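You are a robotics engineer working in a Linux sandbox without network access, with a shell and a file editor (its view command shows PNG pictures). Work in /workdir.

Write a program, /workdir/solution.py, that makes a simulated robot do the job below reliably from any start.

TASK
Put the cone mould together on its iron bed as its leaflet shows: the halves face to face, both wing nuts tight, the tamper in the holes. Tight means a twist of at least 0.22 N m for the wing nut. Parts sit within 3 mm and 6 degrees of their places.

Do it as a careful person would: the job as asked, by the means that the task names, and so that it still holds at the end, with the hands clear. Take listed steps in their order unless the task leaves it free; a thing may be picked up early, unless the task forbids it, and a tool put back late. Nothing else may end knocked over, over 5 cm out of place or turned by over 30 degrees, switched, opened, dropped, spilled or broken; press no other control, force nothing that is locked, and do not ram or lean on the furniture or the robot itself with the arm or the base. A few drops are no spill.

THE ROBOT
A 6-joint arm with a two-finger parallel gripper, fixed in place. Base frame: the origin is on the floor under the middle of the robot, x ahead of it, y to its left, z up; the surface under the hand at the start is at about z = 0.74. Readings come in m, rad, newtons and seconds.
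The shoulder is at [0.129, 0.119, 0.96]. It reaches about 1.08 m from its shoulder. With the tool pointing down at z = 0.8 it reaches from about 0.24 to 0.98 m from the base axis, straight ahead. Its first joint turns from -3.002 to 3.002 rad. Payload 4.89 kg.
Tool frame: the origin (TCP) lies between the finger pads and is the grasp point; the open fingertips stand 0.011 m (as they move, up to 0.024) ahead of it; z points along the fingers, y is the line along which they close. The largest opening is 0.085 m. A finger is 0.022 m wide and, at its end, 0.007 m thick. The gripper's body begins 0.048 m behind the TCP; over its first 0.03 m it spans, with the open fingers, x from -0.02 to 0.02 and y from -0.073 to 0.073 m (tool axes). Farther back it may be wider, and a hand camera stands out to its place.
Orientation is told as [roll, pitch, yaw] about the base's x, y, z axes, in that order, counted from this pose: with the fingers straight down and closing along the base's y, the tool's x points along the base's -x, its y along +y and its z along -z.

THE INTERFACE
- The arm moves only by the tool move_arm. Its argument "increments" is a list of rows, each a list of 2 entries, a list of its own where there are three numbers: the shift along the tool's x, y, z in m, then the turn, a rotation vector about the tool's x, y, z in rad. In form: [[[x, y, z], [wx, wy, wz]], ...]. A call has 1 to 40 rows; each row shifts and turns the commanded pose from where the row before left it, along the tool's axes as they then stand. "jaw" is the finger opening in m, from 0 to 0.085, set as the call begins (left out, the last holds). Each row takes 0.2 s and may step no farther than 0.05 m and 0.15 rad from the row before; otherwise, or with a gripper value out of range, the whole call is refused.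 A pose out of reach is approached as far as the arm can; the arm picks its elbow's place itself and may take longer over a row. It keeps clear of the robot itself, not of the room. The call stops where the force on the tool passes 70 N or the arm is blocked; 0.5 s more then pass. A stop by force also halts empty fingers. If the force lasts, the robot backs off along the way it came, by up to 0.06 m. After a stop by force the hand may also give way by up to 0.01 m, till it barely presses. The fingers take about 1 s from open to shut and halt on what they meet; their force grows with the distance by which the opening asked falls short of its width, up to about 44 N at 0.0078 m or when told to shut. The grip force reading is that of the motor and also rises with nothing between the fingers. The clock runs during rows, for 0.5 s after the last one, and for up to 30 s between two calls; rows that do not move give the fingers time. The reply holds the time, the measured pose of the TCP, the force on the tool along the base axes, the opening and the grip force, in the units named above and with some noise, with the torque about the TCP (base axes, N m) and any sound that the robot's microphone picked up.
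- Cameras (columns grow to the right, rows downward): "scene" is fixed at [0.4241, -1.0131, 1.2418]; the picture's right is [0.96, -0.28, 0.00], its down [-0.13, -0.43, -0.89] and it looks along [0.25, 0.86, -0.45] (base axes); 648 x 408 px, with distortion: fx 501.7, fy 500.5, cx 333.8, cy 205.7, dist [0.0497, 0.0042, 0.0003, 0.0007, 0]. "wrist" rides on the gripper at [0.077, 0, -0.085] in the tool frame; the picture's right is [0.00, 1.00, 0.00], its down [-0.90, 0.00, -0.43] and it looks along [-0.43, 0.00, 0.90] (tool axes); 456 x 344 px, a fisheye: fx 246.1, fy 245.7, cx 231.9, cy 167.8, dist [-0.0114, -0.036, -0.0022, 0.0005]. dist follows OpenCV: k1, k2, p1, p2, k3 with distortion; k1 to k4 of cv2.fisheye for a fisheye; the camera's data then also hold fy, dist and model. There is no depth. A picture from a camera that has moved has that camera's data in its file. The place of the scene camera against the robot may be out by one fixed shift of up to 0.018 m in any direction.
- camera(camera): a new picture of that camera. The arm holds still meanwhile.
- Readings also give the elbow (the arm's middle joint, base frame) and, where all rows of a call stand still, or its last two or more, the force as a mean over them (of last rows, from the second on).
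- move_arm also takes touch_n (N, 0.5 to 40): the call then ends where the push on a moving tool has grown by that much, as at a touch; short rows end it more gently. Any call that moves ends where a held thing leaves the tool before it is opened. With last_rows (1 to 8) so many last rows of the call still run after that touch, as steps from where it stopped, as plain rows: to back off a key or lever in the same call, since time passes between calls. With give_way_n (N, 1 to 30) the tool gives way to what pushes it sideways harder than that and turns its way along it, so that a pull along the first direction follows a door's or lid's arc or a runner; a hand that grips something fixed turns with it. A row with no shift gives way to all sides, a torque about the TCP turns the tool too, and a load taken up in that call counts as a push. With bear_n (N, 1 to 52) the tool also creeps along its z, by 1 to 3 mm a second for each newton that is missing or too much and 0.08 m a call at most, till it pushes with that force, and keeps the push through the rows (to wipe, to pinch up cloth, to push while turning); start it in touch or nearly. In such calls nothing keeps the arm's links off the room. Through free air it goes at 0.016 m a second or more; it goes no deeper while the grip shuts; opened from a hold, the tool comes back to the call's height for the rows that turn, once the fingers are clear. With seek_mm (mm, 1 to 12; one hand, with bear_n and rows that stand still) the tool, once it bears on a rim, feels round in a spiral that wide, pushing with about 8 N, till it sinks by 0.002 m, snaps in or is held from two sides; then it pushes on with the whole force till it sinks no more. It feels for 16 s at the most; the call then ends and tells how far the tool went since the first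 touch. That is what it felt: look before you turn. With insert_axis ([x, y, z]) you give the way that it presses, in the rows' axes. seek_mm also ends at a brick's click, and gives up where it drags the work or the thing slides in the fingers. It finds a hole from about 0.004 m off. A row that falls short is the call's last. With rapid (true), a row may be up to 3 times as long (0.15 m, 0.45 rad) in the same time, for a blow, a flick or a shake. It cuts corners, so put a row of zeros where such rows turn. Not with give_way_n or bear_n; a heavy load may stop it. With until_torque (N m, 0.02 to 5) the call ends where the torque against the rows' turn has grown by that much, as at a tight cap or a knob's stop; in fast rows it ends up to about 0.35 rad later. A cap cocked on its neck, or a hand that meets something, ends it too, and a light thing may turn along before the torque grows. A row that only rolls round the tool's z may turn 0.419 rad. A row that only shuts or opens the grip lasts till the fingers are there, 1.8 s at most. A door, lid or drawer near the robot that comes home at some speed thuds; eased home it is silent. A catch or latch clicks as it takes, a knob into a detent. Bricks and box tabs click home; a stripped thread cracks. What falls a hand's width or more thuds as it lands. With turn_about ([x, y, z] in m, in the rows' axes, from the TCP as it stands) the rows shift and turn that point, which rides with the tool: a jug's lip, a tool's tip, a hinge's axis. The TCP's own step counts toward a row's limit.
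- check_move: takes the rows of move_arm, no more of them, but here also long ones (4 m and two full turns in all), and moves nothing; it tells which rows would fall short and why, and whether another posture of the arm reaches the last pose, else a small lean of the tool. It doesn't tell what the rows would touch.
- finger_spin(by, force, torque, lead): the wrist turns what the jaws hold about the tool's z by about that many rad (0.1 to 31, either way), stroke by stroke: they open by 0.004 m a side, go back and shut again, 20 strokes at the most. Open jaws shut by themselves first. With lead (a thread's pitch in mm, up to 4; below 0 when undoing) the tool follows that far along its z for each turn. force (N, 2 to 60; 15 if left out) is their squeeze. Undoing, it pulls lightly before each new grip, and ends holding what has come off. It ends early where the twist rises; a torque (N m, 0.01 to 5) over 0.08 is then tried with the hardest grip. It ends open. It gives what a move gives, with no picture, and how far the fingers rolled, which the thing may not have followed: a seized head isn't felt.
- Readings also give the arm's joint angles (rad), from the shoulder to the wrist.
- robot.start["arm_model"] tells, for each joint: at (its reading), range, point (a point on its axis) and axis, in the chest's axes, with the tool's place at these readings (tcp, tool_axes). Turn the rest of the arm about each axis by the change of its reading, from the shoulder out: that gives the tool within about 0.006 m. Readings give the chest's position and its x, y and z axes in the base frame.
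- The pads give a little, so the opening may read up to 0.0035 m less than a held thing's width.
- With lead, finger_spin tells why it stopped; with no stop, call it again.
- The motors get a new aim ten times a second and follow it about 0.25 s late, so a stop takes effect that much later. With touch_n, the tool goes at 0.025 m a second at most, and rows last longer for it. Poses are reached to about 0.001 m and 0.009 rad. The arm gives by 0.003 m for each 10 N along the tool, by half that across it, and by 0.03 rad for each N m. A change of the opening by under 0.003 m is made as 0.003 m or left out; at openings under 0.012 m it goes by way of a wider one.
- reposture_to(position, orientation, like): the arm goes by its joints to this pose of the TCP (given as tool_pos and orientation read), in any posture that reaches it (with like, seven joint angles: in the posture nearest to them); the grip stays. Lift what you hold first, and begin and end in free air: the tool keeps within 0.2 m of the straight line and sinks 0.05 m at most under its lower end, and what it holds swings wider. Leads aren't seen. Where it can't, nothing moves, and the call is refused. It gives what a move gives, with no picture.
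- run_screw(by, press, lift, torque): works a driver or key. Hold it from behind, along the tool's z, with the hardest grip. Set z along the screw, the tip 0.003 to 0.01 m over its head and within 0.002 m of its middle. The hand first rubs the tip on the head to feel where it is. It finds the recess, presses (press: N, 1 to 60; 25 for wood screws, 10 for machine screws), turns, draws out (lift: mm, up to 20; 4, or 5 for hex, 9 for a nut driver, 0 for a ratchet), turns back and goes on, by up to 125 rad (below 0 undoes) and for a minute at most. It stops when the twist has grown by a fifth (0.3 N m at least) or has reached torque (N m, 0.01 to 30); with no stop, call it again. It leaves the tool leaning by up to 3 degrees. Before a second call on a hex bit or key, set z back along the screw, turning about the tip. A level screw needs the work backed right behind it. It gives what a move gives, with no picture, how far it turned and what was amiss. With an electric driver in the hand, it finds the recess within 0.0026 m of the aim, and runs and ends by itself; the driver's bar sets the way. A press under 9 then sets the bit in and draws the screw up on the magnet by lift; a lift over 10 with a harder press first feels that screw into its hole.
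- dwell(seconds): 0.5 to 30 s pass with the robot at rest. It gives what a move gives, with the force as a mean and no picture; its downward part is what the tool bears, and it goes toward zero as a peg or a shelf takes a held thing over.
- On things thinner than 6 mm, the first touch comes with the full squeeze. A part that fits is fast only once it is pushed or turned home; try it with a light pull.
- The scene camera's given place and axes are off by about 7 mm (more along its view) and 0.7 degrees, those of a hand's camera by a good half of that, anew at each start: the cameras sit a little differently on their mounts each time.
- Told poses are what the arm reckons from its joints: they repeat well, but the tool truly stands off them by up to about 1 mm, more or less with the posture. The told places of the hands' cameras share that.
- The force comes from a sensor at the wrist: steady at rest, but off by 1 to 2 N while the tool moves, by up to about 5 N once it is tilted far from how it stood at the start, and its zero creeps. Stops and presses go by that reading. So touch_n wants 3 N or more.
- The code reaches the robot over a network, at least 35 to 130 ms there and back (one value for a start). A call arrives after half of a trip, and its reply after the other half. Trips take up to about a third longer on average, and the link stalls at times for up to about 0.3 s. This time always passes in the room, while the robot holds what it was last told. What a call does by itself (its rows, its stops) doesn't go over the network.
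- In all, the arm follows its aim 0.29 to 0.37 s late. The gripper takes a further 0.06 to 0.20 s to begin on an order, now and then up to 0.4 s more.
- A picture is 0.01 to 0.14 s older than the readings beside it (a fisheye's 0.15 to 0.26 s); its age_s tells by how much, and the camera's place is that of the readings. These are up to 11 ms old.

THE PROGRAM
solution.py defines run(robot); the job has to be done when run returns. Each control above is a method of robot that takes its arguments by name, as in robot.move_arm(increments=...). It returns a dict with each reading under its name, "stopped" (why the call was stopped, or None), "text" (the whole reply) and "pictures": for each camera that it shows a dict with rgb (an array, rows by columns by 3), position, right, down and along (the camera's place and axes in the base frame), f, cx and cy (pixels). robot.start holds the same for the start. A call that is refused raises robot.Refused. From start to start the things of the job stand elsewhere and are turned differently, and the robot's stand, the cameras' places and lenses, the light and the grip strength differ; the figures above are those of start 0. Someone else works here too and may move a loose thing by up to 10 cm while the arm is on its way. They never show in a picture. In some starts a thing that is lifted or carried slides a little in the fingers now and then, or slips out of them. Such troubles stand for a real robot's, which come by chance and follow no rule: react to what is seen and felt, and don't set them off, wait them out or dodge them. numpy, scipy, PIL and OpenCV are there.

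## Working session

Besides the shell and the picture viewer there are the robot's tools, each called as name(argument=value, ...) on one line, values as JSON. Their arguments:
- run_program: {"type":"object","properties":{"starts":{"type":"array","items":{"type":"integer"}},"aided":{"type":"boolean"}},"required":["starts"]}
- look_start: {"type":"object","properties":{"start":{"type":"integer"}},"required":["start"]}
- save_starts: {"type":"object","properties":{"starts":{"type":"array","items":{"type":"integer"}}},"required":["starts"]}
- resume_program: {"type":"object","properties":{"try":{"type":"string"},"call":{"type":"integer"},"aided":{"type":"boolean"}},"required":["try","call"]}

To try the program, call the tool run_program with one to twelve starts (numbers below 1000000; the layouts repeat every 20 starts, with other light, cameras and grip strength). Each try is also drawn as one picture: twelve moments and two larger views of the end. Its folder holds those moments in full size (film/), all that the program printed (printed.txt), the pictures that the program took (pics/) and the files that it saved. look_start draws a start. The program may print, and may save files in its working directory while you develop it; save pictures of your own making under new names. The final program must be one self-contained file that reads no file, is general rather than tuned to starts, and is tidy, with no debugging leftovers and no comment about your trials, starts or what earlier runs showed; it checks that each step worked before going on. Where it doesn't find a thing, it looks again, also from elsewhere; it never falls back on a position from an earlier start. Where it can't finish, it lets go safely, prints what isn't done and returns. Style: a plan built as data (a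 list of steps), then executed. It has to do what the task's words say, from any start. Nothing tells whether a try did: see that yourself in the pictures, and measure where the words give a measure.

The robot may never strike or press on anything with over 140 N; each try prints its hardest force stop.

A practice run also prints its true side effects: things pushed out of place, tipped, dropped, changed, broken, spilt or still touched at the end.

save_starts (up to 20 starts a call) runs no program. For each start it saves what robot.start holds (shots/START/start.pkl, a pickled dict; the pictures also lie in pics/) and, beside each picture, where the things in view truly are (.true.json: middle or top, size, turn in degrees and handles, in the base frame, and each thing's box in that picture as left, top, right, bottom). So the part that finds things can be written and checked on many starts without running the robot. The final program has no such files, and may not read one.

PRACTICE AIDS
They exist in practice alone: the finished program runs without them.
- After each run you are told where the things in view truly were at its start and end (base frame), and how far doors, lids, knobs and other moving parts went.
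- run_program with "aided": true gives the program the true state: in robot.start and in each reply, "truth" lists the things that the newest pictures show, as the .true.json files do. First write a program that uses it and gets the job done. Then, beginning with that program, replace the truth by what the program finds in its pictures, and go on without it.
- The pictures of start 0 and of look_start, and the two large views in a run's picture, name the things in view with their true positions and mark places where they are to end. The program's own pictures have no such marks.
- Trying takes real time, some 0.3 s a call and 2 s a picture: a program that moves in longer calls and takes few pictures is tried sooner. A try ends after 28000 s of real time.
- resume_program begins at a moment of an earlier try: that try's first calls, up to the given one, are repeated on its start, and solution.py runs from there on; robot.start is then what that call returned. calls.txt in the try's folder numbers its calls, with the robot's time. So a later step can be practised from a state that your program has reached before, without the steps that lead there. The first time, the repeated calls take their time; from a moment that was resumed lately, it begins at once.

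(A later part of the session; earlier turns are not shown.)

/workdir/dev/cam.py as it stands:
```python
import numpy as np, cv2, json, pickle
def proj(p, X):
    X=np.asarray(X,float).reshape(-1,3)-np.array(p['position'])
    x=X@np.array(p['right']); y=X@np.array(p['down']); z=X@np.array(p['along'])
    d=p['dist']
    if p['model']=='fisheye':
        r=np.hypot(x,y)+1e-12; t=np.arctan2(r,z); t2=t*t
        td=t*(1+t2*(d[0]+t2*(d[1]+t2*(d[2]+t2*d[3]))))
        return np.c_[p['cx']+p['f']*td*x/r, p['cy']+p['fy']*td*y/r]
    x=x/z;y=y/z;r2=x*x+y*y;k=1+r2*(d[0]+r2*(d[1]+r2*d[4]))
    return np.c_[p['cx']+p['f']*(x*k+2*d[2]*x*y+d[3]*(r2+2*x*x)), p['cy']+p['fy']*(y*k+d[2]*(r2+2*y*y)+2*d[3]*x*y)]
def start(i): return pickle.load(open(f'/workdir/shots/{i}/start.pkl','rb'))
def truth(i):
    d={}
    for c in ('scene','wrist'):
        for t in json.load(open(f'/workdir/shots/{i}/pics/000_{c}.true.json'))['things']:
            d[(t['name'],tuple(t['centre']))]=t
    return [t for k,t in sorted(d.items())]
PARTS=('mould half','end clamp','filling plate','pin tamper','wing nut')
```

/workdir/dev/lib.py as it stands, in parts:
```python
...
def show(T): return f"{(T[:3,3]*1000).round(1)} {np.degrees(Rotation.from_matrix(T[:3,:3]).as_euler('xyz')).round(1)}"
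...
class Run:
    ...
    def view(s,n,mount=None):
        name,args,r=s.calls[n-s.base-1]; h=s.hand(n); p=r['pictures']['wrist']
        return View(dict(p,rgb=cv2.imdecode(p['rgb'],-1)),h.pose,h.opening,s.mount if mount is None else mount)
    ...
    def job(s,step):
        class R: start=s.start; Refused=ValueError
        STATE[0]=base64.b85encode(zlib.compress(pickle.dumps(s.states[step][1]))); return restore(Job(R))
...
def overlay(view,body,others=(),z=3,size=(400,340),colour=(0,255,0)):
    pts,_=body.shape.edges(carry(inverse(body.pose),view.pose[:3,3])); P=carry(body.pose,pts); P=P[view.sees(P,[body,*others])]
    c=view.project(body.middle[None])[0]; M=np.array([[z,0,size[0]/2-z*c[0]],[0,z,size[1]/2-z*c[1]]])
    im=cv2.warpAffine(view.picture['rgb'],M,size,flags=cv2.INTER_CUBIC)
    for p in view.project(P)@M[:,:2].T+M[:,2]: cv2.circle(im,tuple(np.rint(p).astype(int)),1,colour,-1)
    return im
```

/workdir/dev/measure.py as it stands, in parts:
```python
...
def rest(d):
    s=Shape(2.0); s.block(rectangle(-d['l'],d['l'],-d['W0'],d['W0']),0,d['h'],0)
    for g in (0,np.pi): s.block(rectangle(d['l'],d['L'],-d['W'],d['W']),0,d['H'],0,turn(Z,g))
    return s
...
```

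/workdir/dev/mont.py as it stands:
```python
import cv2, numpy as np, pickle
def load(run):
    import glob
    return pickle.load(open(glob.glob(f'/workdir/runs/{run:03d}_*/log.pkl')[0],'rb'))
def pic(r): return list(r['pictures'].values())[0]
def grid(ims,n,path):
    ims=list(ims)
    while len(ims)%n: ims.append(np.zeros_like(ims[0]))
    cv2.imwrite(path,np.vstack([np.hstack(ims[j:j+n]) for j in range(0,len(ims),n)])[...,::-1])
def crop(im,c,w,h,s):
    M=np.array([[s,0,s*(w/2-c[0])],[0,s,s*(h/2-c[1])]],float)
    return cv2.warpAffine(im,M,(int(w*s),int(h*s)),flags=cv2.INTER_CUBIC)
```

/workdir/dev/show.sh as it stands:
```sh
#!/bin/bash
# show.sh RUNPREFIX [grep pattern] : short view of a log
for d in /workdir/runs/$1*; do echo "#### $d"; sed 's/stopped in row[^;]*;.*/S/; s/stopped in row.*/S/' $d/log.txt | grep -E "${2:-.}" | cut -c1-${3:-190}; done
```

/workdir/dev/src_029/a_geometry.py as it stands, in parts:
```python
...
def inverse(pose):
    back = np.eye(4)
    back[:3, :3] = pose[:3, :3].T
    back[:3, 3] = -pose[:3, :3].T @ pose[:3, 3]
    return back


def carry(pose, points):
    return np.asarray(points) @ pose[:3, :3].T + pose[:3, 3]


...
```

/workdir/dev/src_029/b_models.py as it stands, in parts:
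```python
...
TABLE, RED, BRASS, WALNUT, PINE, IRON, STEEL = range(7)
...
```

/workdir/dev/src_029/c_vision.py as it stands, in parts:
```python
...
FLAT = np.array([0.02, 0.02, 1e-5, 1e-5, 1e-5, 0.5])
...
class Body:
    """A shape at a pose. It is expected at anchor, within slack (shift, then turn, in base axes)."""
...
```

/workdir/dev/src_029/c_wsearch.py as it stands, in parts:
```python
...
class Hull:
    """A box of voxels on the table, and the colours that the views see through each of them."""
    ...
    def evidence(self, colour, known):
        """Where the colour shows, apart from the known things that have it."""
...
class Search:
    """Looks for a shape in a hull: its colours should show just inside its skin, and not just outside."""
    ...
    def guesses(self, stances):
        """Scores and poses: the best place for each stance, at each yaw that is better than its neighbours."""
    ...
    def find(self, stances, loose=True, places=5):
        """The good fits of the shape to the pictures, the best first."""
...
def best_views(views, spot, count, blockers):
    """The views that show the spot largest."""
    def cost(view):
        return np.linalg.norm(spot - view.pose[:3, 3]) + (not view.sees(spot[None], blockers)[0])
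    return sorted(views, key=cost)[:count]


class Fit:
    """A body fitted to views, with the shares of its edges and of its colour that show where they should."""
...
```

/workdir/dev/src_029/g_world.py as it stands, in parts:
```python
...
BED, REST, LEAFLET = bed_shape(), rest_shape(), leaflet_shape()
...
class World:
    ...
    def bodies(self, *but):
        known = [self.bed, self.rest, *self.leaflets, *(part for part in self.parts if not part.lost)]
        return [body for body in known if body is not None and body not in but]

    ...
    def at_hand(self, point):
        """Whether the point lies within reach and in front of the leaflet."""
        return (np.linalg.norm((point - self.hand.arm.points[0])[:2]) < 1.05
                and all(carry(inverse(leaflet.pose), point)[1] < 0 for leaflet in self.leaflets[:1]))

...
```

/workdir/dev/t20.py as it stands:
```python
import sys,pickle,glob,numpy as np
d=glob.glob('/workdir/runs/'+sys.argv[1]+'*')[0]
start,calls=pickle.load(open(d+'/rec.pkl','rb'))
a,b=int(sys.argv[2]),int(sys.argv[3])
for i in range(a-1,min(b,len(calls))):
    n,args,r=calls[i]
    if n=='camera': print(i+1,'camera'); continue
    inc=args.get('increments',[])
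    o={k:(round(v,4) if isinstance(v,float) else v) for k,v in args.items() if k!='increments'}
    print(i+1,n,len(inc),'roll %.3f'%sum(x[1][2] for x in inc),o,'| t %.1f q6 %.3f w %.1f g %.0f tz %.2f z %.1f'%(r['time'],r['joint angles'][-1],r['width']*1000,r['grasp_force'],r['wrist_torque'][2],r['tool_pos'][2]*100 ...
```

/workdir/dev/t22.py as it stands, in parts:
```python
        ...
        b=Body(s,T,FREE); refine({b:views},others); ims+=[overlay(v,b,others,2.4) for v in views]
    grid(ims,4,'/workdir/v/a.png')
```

```bash
cd /workdir; bash dev/show.sh 029_start439 "." 200 | head -40; echo; bash dev/show.sh 029_start439 "tamper|vanish" 200 | head -30
```

```text
#### /workdir/runs/029_start439
0 == 0 find the bed and the parts t 0.00
7 bed 0.59 0.92 (434.6 732.1 740.0|0.0 -0.0 -45.3)
15 calibrated [0.57 0.89] (434.5 732.1 740.0|0.0 -0.0 -45.1) [-1.10 0.49 2.63 -2.42 1.10 -2.13]
25 search mould half 0.87 0.85 True (190.2 698.4 740.0|0.0 0.0 -104.8)
25 search mould half 0.76 0.91 True (396.7 613.8 740.0|-0.0 0.0 168.1)
25 search end clamp 0.67 0.91 True (584.1 626.7 740.0|-0.0 -0.0 16.9)
25 search end clamp 0.69 0.95 True (567.8 731.6 740.0|0.0 0.0 -113.8)
25 search filling plate 0.83 0.99 True (336.7 520.6 740.0|0.0 -0.0 -56.9)
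25 search wing nut 0.57 0.99 True (496.2 795.2 747.9|90.0 -0.0 -16.4)
25 search wing nut 0.56 0.90 True (270.4 774.8 747.9|90.0 -0.0 -83.7)
73 == 1 lay the nuts and the tamper ready t 208.80
73 STAGE wing nut 13.75 (489.3 771.7 766.2|-180.0 35.0 -106.4) -> (455.5 497.4 764.5|180.0 -55.0 90.0)
75 track wing nut 0.51 0.99 20.85 [0.57 1.10 0.00 0.00 -0.00 -6.99] [[20.91 0.01]]
80 shut 38.70 39.00 33.00 [0.80 -0.29 0.42 1.80 2.02 -2.24] [0.90 1.10 3.00]
85 watch 0.17 0.19  (-2.0 -0.0 1.5|-0.0 0.1 -0.0)
87 lowered [0.32 0.80 0.96 1.22 -4.01 1.06] [0.80 0.20 0.40] S
95 examine wing nut 0.45 0.94 True (453.5 515.1 740.0|0.0 -0.0 6.1) [-1.98 -0.63 0.00 0.00 0.00 -3035.47]
95 == 2 stand the first half in the bed t 284.60
95 FETCH mould half 0.89 (197.9 696.4 788.5|-180.0 0.0 -104.8) -> (439.7 738.2 802.5|-180.0 -0.0 -45.1)
97 track mould half 0.67 0.94 67.73 [0.05 -0.08 -0.00 0.00 -0.00 -1.04] [[66.70 0.00]]
102 shut 16.00 16.00 34.00 [-0.29 -0.29 0.45 0.65 -5.35 -0.64] [-0.20 -0.10 1.30]
106 watch 0.69 0.51  (-0.6 -0.0 1.4|-0.0 0.4 -0.0)
110 settled [0.97 0.21 -0.40 -0.00 -2.83 -0.04]
111 lowered [0.27 -0.19 -0.00 1.41 -1.41 -0.04] [0.10 -0.20 -4.00] S
117 confirm mould half True 0.68 0.80 [0.16 0.12 0.27 2.74 4.93 0.43]
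117 == 3 stand the second half before it t 329.70
117 FETCH mould half 2.04 (395.0 606.0 788.5|180.0 0.0 168.1) -> (414.6 713.2 808.5|180.0 0.0 134.9)
119 track mould half 0.73 0.94 81.31 [-0.39 -0.15 -0.00 0.00 -0.00 -0.29] [[81.46 0.00]]
124 shut 16.00 16.00 20.90 [-0.13 0.20 -0.25 -3.30 3.75 3.52] [-1.00 0.30 1.20]
128 watch 0.56 0.41  (-0.7 -0.0 2.0|-0.0 0.5 0.0)
129 settled [0.07 -0.09 0.30 -4.95 -2.11 1.56]
130 lowered [0.17 0.41 0.20 0.01 5.66 1.57] [-0.10 0.20 -3.70] S
136 confirm mould half True 0.81 0.88 [0.21 0.09 0.05 -0.72 -0.02 -2.13]
136 == 4 close the halves face to face t 361.60
148 halves 32.00
154 confirm mould half True 0.83 0.74 [-0.04 -1.34 0.24 -32.57 3.01 -4.16]
154 confirm mould half True 0.81 0.73 [0.06 0.67 0.41 23.49 3.71 -3.47]
154 == 5 put on the first end clamp t 404.20
154 FETCH end clamp 0.87 (574.5 623.8 775.6|-180.0 0.0 -163.1) -> (489.6 676.9 795.6|180.0 0.0 134.9)

#### /workdir/runs/029_start439
73 == 1 lay the nuts and the tamper ready t 208.80
439 == 13 stand the tamper in the holes t 1182.60
439 == 13 stand the tamper in the holes t 1182.60
465 search pin tamper 0.33 0.53 False (-15.3 867.8 815.6|10.4 -0.4 -44.7)
495 == 13 stand the tamper in the holes t 1345.80
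545 == 13 stand the tamper in the holes t 1516.50
595 == 13 stand the tamper in the holes t 1687.00
645 == 13 stand the tamper in the holes t 1857.50
695 == 13 stand the tamper in the holes t 2028.10
721 search pin tamper 0.34 0.52 False (-15.9 867.7 817.5|10.9 2.2 -44.1)
751 == 13 stand the tamper in the holes t 2221.90
801 == 13 stand the tamper in the holes t 2392.40
851 == 13 stand the tamper in the holes t 2563.30
877 search pin tamper 0.32 0.68 False (585.7 523.3 811.7|0.2 0.0 -134.8)
907 == 13 stand the tamper in the holes t 2750.40
957 == 13 stand the tamper in the holes t 2920.80
```

View /workdir/runs/029_start439/film.png

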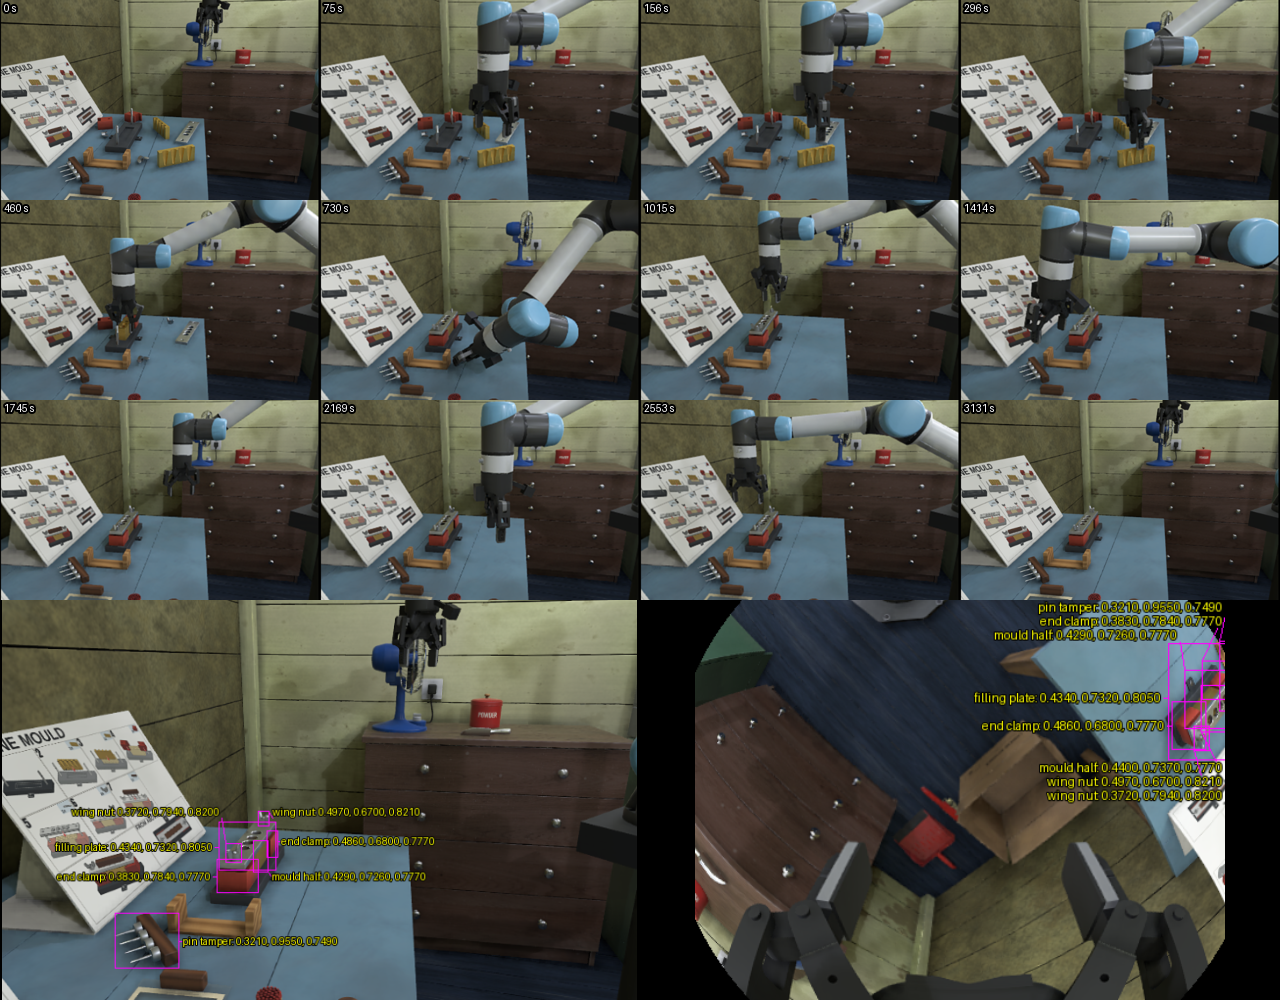

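```bash
cd /workdir/dev; export OPENBLAS_NUM_THREADS=1; sed -n 20,60p lib.py; cat > t28.py <<'EOF'
from lib import *
R=Run(sys.argv[1]); W=R.job(1).world
views=[R.view(n) for n in range(1,26) if R.calls[n-1][0]=='camera' and 'wrist' in R.calls[n-1][2]['pictures']]
print(len(views), show(W.bed.pose), [show(l.pose) for l in W.leaflets], show(W.rest.pose))
hull = Hull(views, W.bed.pose, (-0.4, -0.32), (0.4, 0.32, 0.07), 0.004)
part=W.parts[5]; part.lost=True
S=Search(hull,part.shape,W.bodies())
st=part.kind.stances+part.kind.propped
for s,p in S.guesses(st)[:8]: print('%.2f'%s,show(p))
true=np.array([0.321,0.955,0.749]); l=carry(inverse(hull.frame),true)/hull.step; print(l, hull.top[int(l[0]),int(l[1])], S.promise[int(l[0]),int(l[1])], W.at_hand(true))
for f in S.find(st): print(f.edges,f.colour,show(f.body.pose))
ev=hull.evidence(WALNUT,W.bodies())
im=np.dstack([hull.top*100,hull.table[...,0]*200,ev[...,2]*255]).astype(np.uint8)
im=cv2.resize(im.transpose(1,0,2)[::-1],None,fx=4,fy=4,interpolation=0)
cv2.imwrite('/workdir/v/a.png',im[...,::-1])
EOF
python t28.py 029_start439
```

```text
        h.note(s.calls[k][2] if k>=0 else s.start); return h
    def view(s,n,mount=None):
        name,args,r=s.calls[n-s.base-1]; h=s.hand(n); p=r['pictures']['wrist']
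        return View(dict(p,rgb=cv2.imdecode(p['rgb'],-1)),h.pose,h.opening,s.mount if mount is None else mount)
    def views(s,n,count,mount=None):
        ks=[k for k in range(n,s.base,-1) if s.calls[k-s.base-1][0]=='camera'][:count]
        return [s.view(k,mount) for k in ks[::-1]]
    def lines(s,pat): return [(int(l.split()[0]),l) for l in s.log if re.search(pat,l)]
    def job(s,step):
        class R: start=s.start; Refused=ValueError
        STATE[0]=base64.b85encode(zlib.compress(pickle.dumps(s.states[step][1]))); return restore(Job(R))
def poses(l):
    out=[]
    for a,b in re.findall(r'\(([-\d. ]+)\|([-\d. ]+)\)',l):
        T=shift(*np.array(a.split(),float)*MM); T[:3,:3]=Rotation.from_euler('xyz',np.array(b.split(),float),degrees=True).as_matrix(); out.append(T)
    return out
def overlay(view,body,others=(),z=3,size=(400,340),colour=(0,255,0)):
    pts,_=body.shape.edges(carry(inverse(body.pose),view.pose[:3,3])); P=carry(body.pose,pts); P=P[view.sees(P,[body,*others])]
    c=view.project(body.middle[None])[0]; M=np.array([[z,0,size[0]/2-z*c[0]],[0,z,size[1]/2-z*c[1]]])
    im=cv2.warpAffine(view.picture['rgb'],M,size,flags=cv2.INTER_CUBIC)
    for p in view.project(P)@M[:,:2].T+M[:,2]: cv2.circle(im,tuple(np.rint(p).astype(int)),1,colour,-1)
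    return im
12 [434.5 732.1 740. ] [  0.   -0.  -45.1] ['[544.5 851.4 740. ] [ -0.   -0.  -44.9]', '[ 214.6 1137.8  740. ] [   0.     0.  -142.7]'] [307.2 859.4 740. ] [-0. -0. 45.]
0.33 [ 15. 873. 749.] [ 90.   -0.  -45.1]
0.29 [  8.6 855.2 749. ] [ 90.    0.  134.9]
0.24 [ 16.1 862.7 758. ] [180.    0.  134.9]
0.23 [ 13.2 865.5 758. ] [-180.    -0.   -45.1]
0.22 [ 24.5 859.8 774. ] [  0.   -0.  -35.1]
0.22 [ 16.1 879.7 774. ] [ -0.    0.  134.9]
0.19 [411.8 368.7 749. ] [90.  -0.  14.9]
0.18 [417.  368.6 749. ] [90.  -0.  -5.1]
[40.507 99.269  1.75 ] 1 [0.48  0.48  0.48  0.4   0.306 0.199 0.199 0.    0.    0.    0.    0.    0.    0.    0.    0.    0.    0.   ] True
```

```bash
cd /workdir/dev; export OPENBLAS_NUM_THREADS=1; cat > t29.py <<'EOF'
from lib import *
for d in sorted(glob.glob('/workdir/runs/02[4-9]_*')):
    if not os.path.exists(d+'/state1.pkl') : continue
    S=pickle.load(open(d+'/state1.pkl','rb'))[1]
    print(d[-12:], [show(inverse(S['bed'])@l) for l in S['leaflets']], len(S['strays']))
EOF
python t29.py; cat > t30.py <<'EOF'
from lib import *
R=Run(sys.argv[1]); W=R.job(1).world
views=[R.view(n) for n in range(1,26) if R.calls[n-1][0]=='camera' and 'wrist' in R.calls[n-1][2]['pictures']]
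ims=[]
for l in W.leaflets:
    for vs in (views[:3],views):
        f=Fit(Body(LEAFLET,l.pose,FLAT),best_views(vs,l.middle,4,[]),[W.bed]); print(show(l.pose),f.edges,f.colour,f.merit)
    for v in best_views(views,l.middle,3,[]): ims.append(overlay(v,l,z=1))
grid(ims,3,'/workdir/v/a.png')
EOF
python t30.py 029_start439
```

```text
s/024_start1 ['[-70.4 150.    0. ] [-0.   0.   1.7]'] 546
s/024_start4 ['[-110.7  147.4   -0. ] [-0.   0.   4.1]', '[-583.2  147.     0. ] [-0.  -0.  -0.2]'] 562
026_start402 ['[-74.4 171.    0. ] [-0.  -0.   8.5]'] 221
026_start403 ['[-43.9 185.2   0. ] [-0.   0.   0.1]'] 1232
026_start405 ['[ -9.8 180.4  -0. ] [-0.   0.  -6.9]'] 1046
026_start406 ['[  7.1 191.1  -0. ] [-0.  -0.   3.5]'] 514
026_start407 ['[-10.1 180.1   0. ] [-0.  0.  6.]'] 571
026_start408 ['[-52.8 160.8   0. ] [-0.   0.   5.7]'] 523
027_start406 ['[  7.1 191.1  -0. ] [-0.  -0.   3.5]'] 514
028_start406 ['[  7.1 191.1  -0. ] [-0.  -0.   3.5]'] 514
029_start420 ['[-33.6 152.9  -0. ] [-0.   0.   2.4]'] 828
029_start429 ['[ -6.3 188.7   0. ] [-0.  -0.  -1.6]'] 990
029_start430 ['[ -6.5 183.5   0. ] [-0.  -0.   3.6]'] 1070
029_start431 ['[-14.1 168.5   0. ] [-0.   0.   2.5]'] 903
029_start432 ['[ -2.7 126.8   0. ] [-0.  -0.  -3.5]'] 949
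029_start433 ['[-66.6 181.    0. ] [-0.   0.   2.3]'] 1176
029_start434 ['[-13.7 170.6   0. ] [-0.  -0.  -5.3]'] 1130
029_start435 ['[-55.5 171.2   0. ] [-0.   0.   2.4]'] 971
029_start436 ['[ 18.6 141.5   0. ] [-0.   0.   2.8]'] 813
029_start437 ['[-50.2 175.9   0. ] [-0.   0.   4.5]'] 735
029_start438 ['[-48.6 174.6   0. ] [-0.   0.  -6.9]'] 1053
029_start439 ['[ -6.8 162.2   0. ] [-0.   0.   0.2]', '[-442.6  130.9    0. ] [ -0.   -0.  -97.7]'] 150
[544.5 851.4 740. ] [ -0.   -0.  -44.9] 0.8094362368236445 0.9892764377593994 192.12907944046893
[544.5 851.4 740. ] [ -0.   -0.  -44.9] 0.8438818246632361 0.9815797457392786 180.79315149751548
[ 214.6 1137.8  740. ] [   0.     0.  -142.7] 0.490911605581398 0.6666666666666666 3.1225730761830013
[ 214.6 1137.8  740. ] [   0.     0.  -142.7] 0.0 0.6666666666666666 -1.75
```

View /workdir/v/a.png

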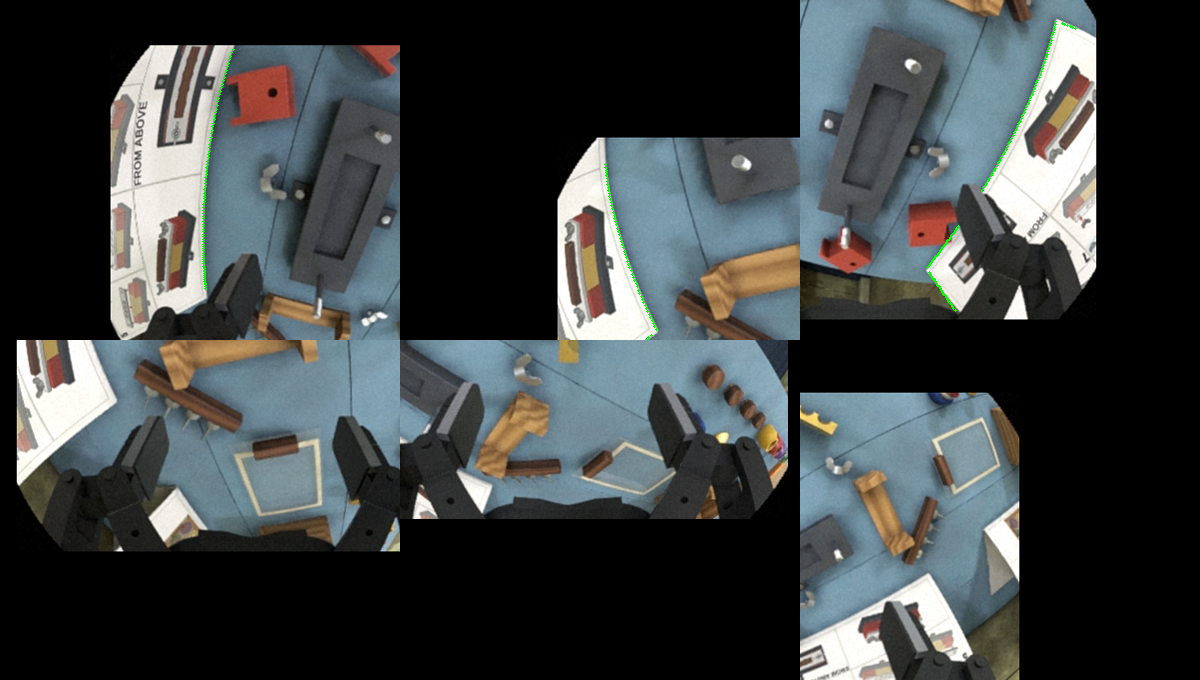

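```bash
cd /workdir; for s in 420 429 431 435 436 437 438; do echo "### $s"; sed 's/stopped in row[^;]*;.*/S/; s/stopped in row.*/S/' runs/029_start$s/log.txt | grep -B5 -A5 MISHAP | cut -c1-200; done
```

```text
### 420
171 == 10 screw on the first wing nut t 364.80
171 STAGE wing nut 12.48 (711.1 -519.1 764.7|-180.0 45.0 -143.7) -> (613.6 -292.6 767.6|180.0 -45.0 45.0)
173 track wing nut 0.48 0.95 15.59 [1.37 1.48 0.00 0.00 -0.00 4.32] [[16.22 0.15]]
178 shut 38.80 39.00 25.00 [0.52 0.14 0.26 -6.01 -0.22 -5.03] [-0.70 0.60 1.80]
181 STOP move_arm S
182 MISHAP the arm stopped on its way (S
182 == 10 screw on the first wing nut t 407.00
190 examine wing nut 0.71 0.96 False (715.0 -515.6 752.8|121.2 0.0 -45.9) [-19.75 -13.78 4.91 356.18 -412.80 134.59]
194 confirm filling plate True 0.75 0.93 [0.02 0.53 -0.23 34.20 5.33 2.95]
194 STAGE wing nut 14.73 (682.8 -406.0 765.9|180.0 15.0 35.1) -> (606.6 -383.5 765.9|180.0 -53.2 45.0)
196 track wing nut 0.58 0.98 32.65 [-0.81 -1.18 0.00 -0.00 -0.00 6.44] [[32.81 0.17]]
### 429
281 track wing nut 0.57 0.98 28.99 [-0.02 -0.20 -0.00 0.00 -0.00 9.39] [[29.07 0.01]]
286 shut 38.80 39.00 20.10 [0.33 0.20 0.40 -2.18 -1.50 -0.09] [1.60 -0.40 0.40]
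290 watch 0.45 0.47  (-1.5 -0.0 1.8|-0.0 -0.1 0.0)
292 lowered [0.13 0.21 0.49 0.36 1.64 0.01] [-2.00 0.70 1.20] S
300 examine wing nut 0.35 0.88 True (406.4 550.5 740.0|-0.0 0.0 -44.0) [1.00 0.91 0.00 -0.00 -0.00 -3124.10]
300 MISHAP the wing nut does not lie where it was left
300 == 11 screw on the second wing nut t 738.80
308 examine wing nut 0.36 0.90 False (405.7 552.3 739.8|-3.3 -7.7 139.3) [0.27 2.65 -0.17 133.73 58.32 70.64]
314 search wing nut 0.41 0.93 False (406.8 551.7 739.4|5.6 2.6 -44.0)
320 examine wing nut 0.38 0.90 True (406.4 550.7 740.0|0.0 -0.0 135.8) [-0.33 -0.98 0.56 -55.12 -159.27 3135.44]
320 FETCH wing nut 0.87 (406.4 550.7 769.6|180.0 -0.0 -134.2) -> (497.1 670.0 847.1|180.0 -0.0 105.1)
### 431
231 STAGE wing nut 20.41 (402.9 816.1 767.2|-180.0 0.0 -122.0) -> (358.4 586.9 770.5|180.0 53.9 180.0)
233 track wing nut 0.70 0.94 50.99 [-0.31 -0.15 0.00 0.00 -0.00 -10.55] [[50.48 0.00]]
238 shut 38.80 39.00 29.00 [-0.00 0.21 0.28 6.06 2.06 2.91] [0.00 -0.10 0.80]
242 watch 0.54 0.32  (0.4 0.0 1.2|0.0 -3.0 -0.0)
244 lowered [-0.11 0.43 8.32 -2.35 2.79 -3.24] [1.30 2.80 -3.00] S
244 MISHAP something lies where the wing nut was to be set down
244 == 11 screw on the second wing nut t 572.50
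248 lowered [-0.60 0.60 0.10 1.07 1.69 1.01] [-0.10 0.30 1.10] S
256 examine pin tamper 0.56 0.88 True (217.7 592.0 749.0|90.0 -0.0 138.6) [22.25 17.89 0.00 0.00 -0.00 22.38]
262 examine wing nut 0.64 0.98 True (392.9 801.6 747.8|90.0 18.9 155.8) [0.02 0.35 0.19 -158.31 -287.60 141.64]
262 STAGE wing nut 24.99 (390.7 813.6 768.0|180.0 18.9 155.8) -> (362.0 585.7 769.2|180.0 0.0 0.0)
### 435
243 stroke True 32.67 [0.04 -0.02 0.02] [0.10 -1.00 -1.10] 20.00
251 gauge 0.36 0.97 1.40 (-88.0 -0.0 70.6|-0.0 0.0 -11.6) plate (-0.2 -0.2 59.4|-0.0 -0.0 179.6)
251 == 11 screw on the second wing nut t 627.20
251 STAGE wing nut 16.36 (240.5 837.5 764.2|-180.0 -0.0 51.7) -> (216.2 586.8 768.7|180.0 -53.9 0.0)
253 track wing nut 0.02 0.02 -45.26 [-1.40 -1.10 0.00 0.00 -0.00 -157.73] [[11.49 76.25]]
253 MISHAP the wing nut is not where it was
253 == 11 screw on the second wing nut t 638.80
267 search wing nut 0.64 0.99 True (300.4 794.8 747.8|90.0 -18.9 142.0)
267 STAGE wing nut 24.78 (311.3 808.9 762.5|180.0 -0.0 52.0) -> (357.4 584.0 767.3|161.1 -53.9 135.0)
269 track wing nut 0.72 0.98 53.53 [-0.38 0.29 0.00 0.00 -0.00 -3.29] [[53.69 0.00]]
274 shut 38.00 38.00 19.40 [-0.10 0.08 0.23 -0.00 0.00 -4.10] [-0.10 -0.50 0.20]
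### 436
25 search wing nut 0.76 0.90 True (446.7 725.7 747.9|90.0 0.0 89.3)
25 == 1 lay the nuts and the tamper ready t 42.00
25 STAGE wing nut 28.08 (451.0 734.6 769.2|170.9 29.0 105.8) -> (407.1 537.6 766.4|180.0 30.0 180.0)
27 track wing nut 0.64 0.97 34.45 [0.48 -1.39 0.00 -0.00 -0.00 -6.94] [[34.79 0.02]]
32 shut 11.20 20.00 38.00 [0.37 0.43 2.24 -0.37 -7.24 0.55] [-1.20 -1.90 5.50]
33 MISHAP the wing nut is not between the pads as it should be
33 == 1 lay the nuts and the tamper ready t 86.80
41 examine wing nut 0.58 0.76 True (451.5 728.8 747.8|90.0 18.9 109.1) [4.35 4.44 -0.07 -327.61 -51.85 348.02]
41 STAGE wing nut 25.45 (460.5 733.4 769.1|180.0 3.9 109.1) -> (416.7 541.9 768.5|-180.0 -15.0 -90.0)
43 track wing nut 0.73 0.97 55.08 [0.48 -0.38 0.00 -0.00 -0.00 -1.58] [[55.39 0.00]]
48 shut 20.00 20.00 37.00 [0.20 -0.10 -0.12 0.84 -1.82 1.93] [-0.40 -0.60 0.70]
### 437
123 confirm mould half True 0.78 0.74 [0.19 -0.57 0.00 -11.70 -4.35 -2.99]
123 confirm mould half True 0.85 0.78 [0.24 0.88 0.50 31.16 3.79 2.00]
123 == 5 put on the first end clamp t 285.00
123 FETCH end clamp 0.87 (809.7 5.4 775.6|-180.0 -0.0 -153.8) -> (923.6 81.3 795.6|-180.0 -0.0 -90.2)
125 track end clamp 0.10 0.01 -48.81 [6.79 0.88 -0.00 -0.00 0.00 -98.86] [[34.31 68.31]]
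125 MISHAP the end clamp is not where it was
125 == 5 put on the first end clamp t 292.40
133 examine end clamp 0.62 0.94 True (869.2 -30.7 740.0|0.0 0.0 -154.0) [68.40 -31.63 0.00 0.00 0.00 -2.83]
137 confirm mould half True 0.83 0.76 [-0.07 -0.29 0.58 0.50 -0.63 -3.16]
137 confirm mould half True 0.81 0.78 [0.17 0.81 0.97 30.27 2.41 -0.07]
137 FETCH end clamp 0.87 (878.1 -26.3 775.6|-180.0 0.0 -154.0) -> (923.6 81.3 795.6|-180.0 -0.0 -90.2)
### 438
304 examine wing nut 0.70 0.98 True (397.4 616.4 747.8|90.0 -18.9 0.3) [-3.01 0.36 -0.07 0.82 -330.00 4.92]
304 STAGE wing nut 23.97 (397.5 598.6 762.5|180.0 -0.0 -89.7) -> (429.9 567.5 767.3|161.1 -53.9 -45.0)
306 track wing nut 0.70 0.95 50.96 [-0.03 0.14 -0.00 0.00 0.00 -1.78] [[50.49 0.01]]
310 STOP move_arm S
312 shut 0.00 38.00 26.00 [0.04 0.41 1.03 0.00 -0.00 0.02] [-1.00 -0.10 3.00]
313 MISHAP the wing nut is not between the pads as it should be
313 == 11 screw on the second wing nut t 696.50
321 examine wing nut 0.47 0.90 True (401.0 620.8 740.0|0.0 -0.0 20.4) [3.60 4.31 -7.83 -1570.66 -22.66 17.66]
321 FETCH wing nut 0.87 (401.0 620.8 769.6|-180.0 0.0 -69.6) -> (602.6 634.5 847.1|-180.0 0.0 -104.9)
323 track wing nut 0.49 0.96 19.81 [0.11 0.03 0.00 0.00 0.00 9.00] [[19.91 0.05]]
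328 shut 38.90 39.00 30.00 [-0.12 -0.24 -0.12 1.15 2.58 0.54] [0.50 0.00 0.30]
--
416 stroke False 1.90 [0.06 0.06 0.00] [0.60 -0.50 -0.70] 20.40
417 stroke True 2.18 [0.04 0.06 -0.01] [0.40 -0.30 -0.80] 23.20
419 TIGHT [False False True False] 2.18
419 spanner 0
423 hub 15.10 -0.01 [0.00 -0.40 -0.50]
424 MISHAP the wing nut is not on its stud as it should be
424 == 12 tighten both wing nuts t 1021.40
426 spanner 0
430 hub 16.80 -0.00 [0.10 -0.40 -0.40]
431 stroke False 0.07 [0.00 0.07 0.48] [0.00 -0.90 0.50] 21.60
433 TIGHT [True] 0.07
```

```bash
cd /workdir; python dev/t20.py 029_start438 417 433 60; grep -h "^[0-9]* hub" runs/029*/log.txt | awk '{print $3}' | sort | uniq -c; bash dev/show.sh 029_start431 "tamper|vanish" 200; bash dev/show.sh 029_start438 "hub|gauge|TIGHT|spanner" 200
```

```text
417 move_arm 10 roll 0.352 {'until_torque': 0.3} | t 1006.2 q6 0.033 w 23.2 g 0 tz -0.01 z 840.4 
418 move_arm 1 roll 0.000 {'jaw': 0.048} | t 1007.6 q6 0.037 w 47.9 g 0 tz -0.01 z 840.5 
419 move_arm 5 roll 0.000 {} | t 1009.3 q6 0.037 w 47.9 g 0 tz -0.01 z 870.2 
420 move_arm 24 roll -2.742 {'jaw': 0.048} | t 1015.1 q6 -2.494 w 47.9 g 0 tz -0.02 z 872.6 
421 move_arm 7 roll -0.000 {'touch_n': 7} | t 1017.2 q6 -2.494 w 47.9 g 0 tz -0.01 z 842.1 
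422 move_arm 2 roll 0.000 {'jaw': 0.015} | t 1018.7 q6 -2.496 w 15.1 g 0 tz -0.02 z 844.0 
423 move_arm 1 roll 0.000 {'jaw': 0.024} | t 1019.9 q6 -2.496 w 24.1 g 0 tz -0.01 z 842.9 
424 move_arm 2 roll 0.000 {'jaw': 0.048} | t 1021.4 q6 -2.496 w 47.9 g 0 tz 0.00 z 842.9 
425 dwell 0 roll 0.000 {'seconds': 0.5} | t 1022.5 q6 -2.496 w 47.9 g 0 tz 0.00 z 842.9 
426 move_arm 4 roll 0.000 {} | t 1023.9 q6 -2.496 w 47.9 g 0 tz -0.04 z 868.5 
427 move_arm 3 roll -0.000 {'jaw': 0.048} | t 1025.4 q6 -2.496 w 47.9 g 0 tz -0.06 z 871.7 
428 move_arm 7 roll -0.000 {'touch_n': 7} | t 1027.5 q6 -2.494 w 47.9 g 0 tz -0.01 z 841.4 
429 move_arm 2 roll 0.000 {'jaw': 0.015} | t 1029.9 q6 -2.494 w 16.8 g 18 tz 0.00 z 841.5 
430 move_arm 1 roll 0.000 {'jaw': 0.024} | t 1031.0 q6 -2.494 w 24.1 g 0 tz 0.00 z 841.5 
431 move_arm 40 roll 1.545 {'until_torque': 0.3, 'jaw': 0.02} | t 1036.0 q6 -1.747 w 21.6 g 15 tz 0.48 z 841.4 stopped in row 22: the torque grew by the amount asked; the 
432 move_arm 1 roll 0.000 {'jaw': 0.048} | t 1037.2 q6 -1.730 w 48.4 g 0 tz -0.02 z 841.4 
433 move_arm 4 roll 0.012 {} | t 1038.7 q6 -1.721 w 48.4 g 0 tz -0.03 z 871.3 
      1 15.10
    113 16.80
#### /workdir/runs/029_start431
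25 search pin tamper 0.65 0.87 True (195.4 574.1 749.0|90.0 -0.0 137.3)
25 == 1 lay the nuts and the tamper ready t 40.90
46 vanished pin tamper 2.00 716.93 792.00
256 examine pin tamper 0.56 0.88 True (217.7 592.0 749.0|90.0 -0.0 138.6) [22.25 17.89 0.00 0.00 -0.00 22.38]
456 == 13 stand the tamper in the holes t 1148.00
456 STAGE pin tamper 13.99 (205.0 577.6 767.7|180.0 -20.0 -131.4) -> (85.4 724.9 782.7|180.0 35.0 -180.0)
458 track pin tamper 0.49 0.94 43.46 [-0.06 -0.01 0.00 0.00 -0.00 -1.97] [[43.58 0.01]]
477 examine pin tamper 0.62 0.89 True (111.2 725.7 782.5|-0.0 -0.0 90.5) [1.10 0.86 0.00 0.00 -0.00 8.39]
477 FETCH pin tamper 1.09 (111.2 725.7 811.6|-180.0 0.0 -89.5) -> (290.2 724.9 839.1|180.0 0.0 179.9)
479 track pin tamper 0.77 0.90 63.83 [0.19 0.98 -0.00 -0.00 -0.00 -1.31] [[63.87 0.00]]
497 confirm pin tamper True 0.75 0.94 [-0.82 -0.34 -0.46 -79.83 -12.95 -5.44]
#### /workdir/runs/029_start438
250 gauge 0.48 0.94 7.68 (-87.9 0.4 77.4|-0.0 0.0 28.5) plate (-0.3 0.5 59.9|0.0 0.0 -0.2)
250 spanner 0
254 hub 16.80 -0.00 [-0.20 -0.30 0.40]
283 gauge 0.36 0.95 1.34 (-87.8 0.7 70.6|-0.0 0.0 -44.7) plate (-0.1 0.5 59.4|0.0 0.0 -0.3)
342 gauge 0.43 0.92 7.29 (88.1 0.0 77.3|-0.0 0.0 29.0) plate (0.5 0.1 60.2|0.0 -0.0 -0.3)
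342 spanner 0
346 hub 16.80 0.01 [-0.30 0.10 0.70]
373 gauge 0.39 0.91 0.37 (88.2 0.1 70.4|-0.0 -0.0 17.2) plate (0.7 0.1 60.3|0.0 -0.0 -0.3)
373 spanner 0
377 hub 16.80 0.03 [-0.10 0.00 0.00]
386 TIGHT [False] 5.72
386 spanner 0
390 hub 16.80 -0.01 [0.40 -0.40 0.00]
394 TIGHT [False False] 2.24
394 spanner 0
398 hub 16.80 -0.00 [0.00 -0.40 0.00]
408 TIGHT [False False True] 1.88
408 spanner 0
412 hub 16.80 0.01 [0.40 -0.60 -0.20]
419 TIGHT [False False True False] 2.18
419 spanner 0
423 hub 15.10 -0.01 [0.00 -0.40 -0.50]
426 spanner 0
430 hub 16.80 -0.00 [0.10 -0.40 -0.40]
433 TIGHT [True] 0.07
433 spanner 0
437 hub 16.80 -0.01 [0.30 -0.40 0.00]
441 TIGHT [True True] 1.64
441 spanner 0
445 hub 16.80 -0.02 [0.20 -0.10 0.20]
449 TIGHT [True True True] 0.01
455 gauge 0.38 0.92 0.12 (-88.0 0.3 69.4|0.0 -0.0 -126.5) plate (-0.0 -0.3 59.5|0.0 0.0 -0.0)
461 gauge 0.38 0.89 -0.11 (88.0 0.0 69.9|-0.0 -0.0 28.0) plate (0.7 -0.7 60.2|0.0 -0.0 -0.1)
```

```bash
cd /workdir; grep -h TEXT runs/029*/log.txt | cut -d' ' -f2- | cut -c1-120 | sed 's/[0-9]\+/N/g' | sort | uniq -c; grep -h "^[0-9]* spanner" runs/029*/log.txt | awk '{print $3}' | sort | uniq -c; grep -H "SLID\|sought\|STOP" runs/029*/log.txt | cut -c1-170; grep -h "stroke False" runs/029*/log.txt | awk '{print $7}' | tr -d ']' | sort -n | tail -5; grep -h "confirm" runs/029*/log.txt | grep -v True | head
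```

```text
    114 0
runs/029_start420/log.txt:113 watch 0.27 0.55 SLID (0.3 -0.0 6.0|-0.0 -0.7 -0.0)
runs/029_start420/log.txt:181 STOP move_arm stopped in row 1: the held thing left the tool; the commanded pose is now the measured one
runs/029_start431/log.txt:79 watch 0.43 0.63 SLID (-0.1 0.0 2.7|0.0 0.3 -0.0)
runs/029_start431/log.txt:114 watch 0.32 0.55 SLID (0.0 -0.0 3.1|-0.0 -0.1 -0.0)
runs/029_start431/log.txt:141 watch 0.18 0.56 SLID (-0.2 -0.0 5.4|-0.0 -0.2 0.0)
runs/029_start431/log.txt:168 watch 0.18 0.67 SLID (-0.1 0.0 6.4|0.0 -0.5 -0.0)
runs/029_start432/log.txt:64 watch 0.28 0.58 SLID (0.1 0.0 5.1|0.0 -0.5 0.0)
runs/029_start432/log.txt:86 watch 0.22 0.54 SLID (-0.2 -0.0 5.3|-0.0 0.1 0.0)
runs/029_start432/log.txt:178 watch 0.24 0.48 SLID (0.5 -0.0 4.1|-0.0 -0.1 0.0)
runs/029_start436/log.txt:410 STOP move_arm stopped in row 2: the held thing left the tool; the commanded pose is now the measured one
runs/029_start438/log.txt:310 STOP move_arm stopped in row 1: the held thing left the tool; the commanded pose is now the measured one
0.55
0.56
0.57
0.58
0.70
```

```bash
cd /workdir; python dev/t20.py 029_start436 404 416 90; python - <<'EOF'
import pickle,glob,re,collections
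C=collections.Counter(); K=collections.Counter()
for d in sorted(glob.glob('/workdir/runs/02[69]_*')):
    s,calls=pickle.load(open(d+'/rec.pkl','rb'))
    for n,a,r in calls:
        K.update(r.keys())
        for l in r['text'].split('\n'):
            C[re.sub(r'-?[\d.]+','N',l)[:110]]+=1
print(K)
for k,v in C.most_common(): print(v,k)
EOF
```

```text
404 move_arm 40 roll 1.545 {'until_torque': 0.3, 'jaw': 0.02} | t 1017.5 q6 1.033 w 20.4 g 1 tz 0.06 z 842.2 
405 move_arm 34 roll 1.347 {'until_torque': 0.3, 'jaw': 0.02} | t 1025.1 q6 2.375 w 20.4 g 2 tz 0.05 z 841.7 
406 move_arm 1 roll 0.000 {'jaw': 0.048} | t 1026.7 q6 2.375 w 48.4 g 0 tz 0.01 z 841.7 
407 move_arm 5 roll -0.003 {} | t 1028.5 q6 2.375 w 48.4 g 0 tz 0.00 z 872.8 
408 move_arm 36 roll -4.300 {'jaw': 0.048} | t 1036.9 q6 -1.700 w 48.4 g 0 tz 0.01 z 872.6 
409 move_arm 7 roll 0.001 {'touch_n': 7} | t 1039.1 q6 -1.700 w 48.4 g 0 tz 0.02 z 842.8 
410 move_arm 2 roll 0.000 {'jaw': 0.015} | t 1041.4 q6 -1.700 w 16.8 g 7 tz 0.02 z 842.5 stopped in row 2: the held thing left the tool; the commanded pose is now the measured one
411 move_arm 2 roll 0.000 {'jaw': 0.015} | t 1042.6 q6 -1.700 w 16.8 g 17 tz 0.01 z 842.5 
412 move_arm 1 roll 0.000 {'jaw': 0.024} | t 1043.8 q6 -1.700 w 24.0 g 0 tz 0.01 z 842.5 
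413 move_arm 40 roll 1.546 {'until_torque': 0.3, 'jaw': 0.02} | t 1054.0 q6 -0.278 w 18.4 g 7 tz 0.17 z 842.4 stopped in row 39: the torque grew by the amount asked; the commanded pose is now the meas
414 move_arm 38 roll 1.473 {'until_torque': 0.3} | t 1056.9 q6 -0.099 w 18.8 g 9 tz 0.29 z 842.4 stopped in row 7: the torque grew by the amount asked; the commanded pose is now the measu
415 move_arm 34 roll 1.293 {'until_torque': 0.3} | t 1059.1 q6 0.079 w 22.0 g 6 tz 0.21 z 842.3 stopped in row 6: the held thing left the tool; the commanded pose is now the measured one
416 move_arm 29 roll 1.116 {'until_torque': 0.3} | t 1060.2 q6 0.051 w 17.6 g 0 tz 0.01 z 842.5 stopped in row 2: the torque grew by the amount asked; the commanded pose is now the measu
Counter({'stopped': 9522, 'text': 9522, 'pictures': 9522, 'time': 7279, 'tool_pos': 7279, 'orientation': 7279, 'wrist_force': 7279, 'wrist_torque': 7279, 'width': 7279, 'grasp_force': 7279, 'joint angles': 7279, 'elbow': 7279, 'chest position': 7279, 'chest axes': 7279, "joints allow a turn about the tool's z of": 7215, 'mean force': 4095, 'taken': 2243, 'stopped in row 5': 108, 'stopped in row 6': 59, 'stopped in row 4': 53, 'stopped in row 7': 41, 'stopped in row 24': 37, 'stopped in row 21': 30, 'stopped in row 2': 21, 'stopped in row 3': 19, 'stopped in row 1': 17, 'stopped in row 14': 16, 'stopped in row 10': 14, 'stopped in row 22': 14, 'the tool went since the first touch': 12, 'stopped in row 15': 8, 'stopped in row 23': 8, 'stopped in row 11': 7, 'stopped in row 20': 6, 'stopped in row 12': 5, 'stopped in row 37': 4, 'out of reach, approached as far as the arm can': 3, 'stopped in row 9': 3, 'stopped in row 38': 3, 'stopped in row 8': 3, 'stopped in row 40': 3, 'stopped in row 25': 3, 'stopped in row 17': 2, 'stopped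 in row 19': 2, 'stopped in row 26': 2, 'stopped in row 32': 2, 'stopped in row 29': 2, 'stopped in row 27': 2, 'stopped in row 28': 1, 'stopped in row 18': 1, 'heard': 1, 'stopped in row 35': 1, 'stopped in row 34': 1, 'stopped in row 13': 1, 'stopped in row 30': 1, 'stopped in row 36': 1, 'stopped in row 31': 1, 'stopped in row 39': 1, 'stopped in row 16': 1, 'stopped in row 33': 1})
7279 time: N
7279 tool_pos: [N, N, N]
7279 orientation: [N, N, N]
7279 wrist_force: [N, N, N]
7279 wrist_torque: [N, N, N]
7279 width: N
7279 grasp_force: N
7279 joint angles: [N, N, N, N, N, N, N]
7279 elbow: [N, N, N]
7279 chest position: [N, N, N]
7279 chest axes: [[N, N, N], [N, N, N], [N, N, N]]
7215 joints allow a turn about the tool's z of: [N, N]
4095 mean force: [N, N, N]
2243 taken
229 stopped in row N: the force on the tool changed by as much as was asked; the commanded pose now lies on the ro
195 stopped in row N: the torque grew by the amount asked; the commanded pose is now the measured one
71 stopped in row N: the held thing left the tool; the commanded pose is now the measured one
12 the tool went since the first touch: [N, N, N]
10 stopped in row N: it sank and bears again, or is held from two sides; the commanded pose is now the measured o
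3 out of reach, approached as far as the arm can: row N (row N: the arm would meet the robot's body; short by N 
1 heard: thud
```

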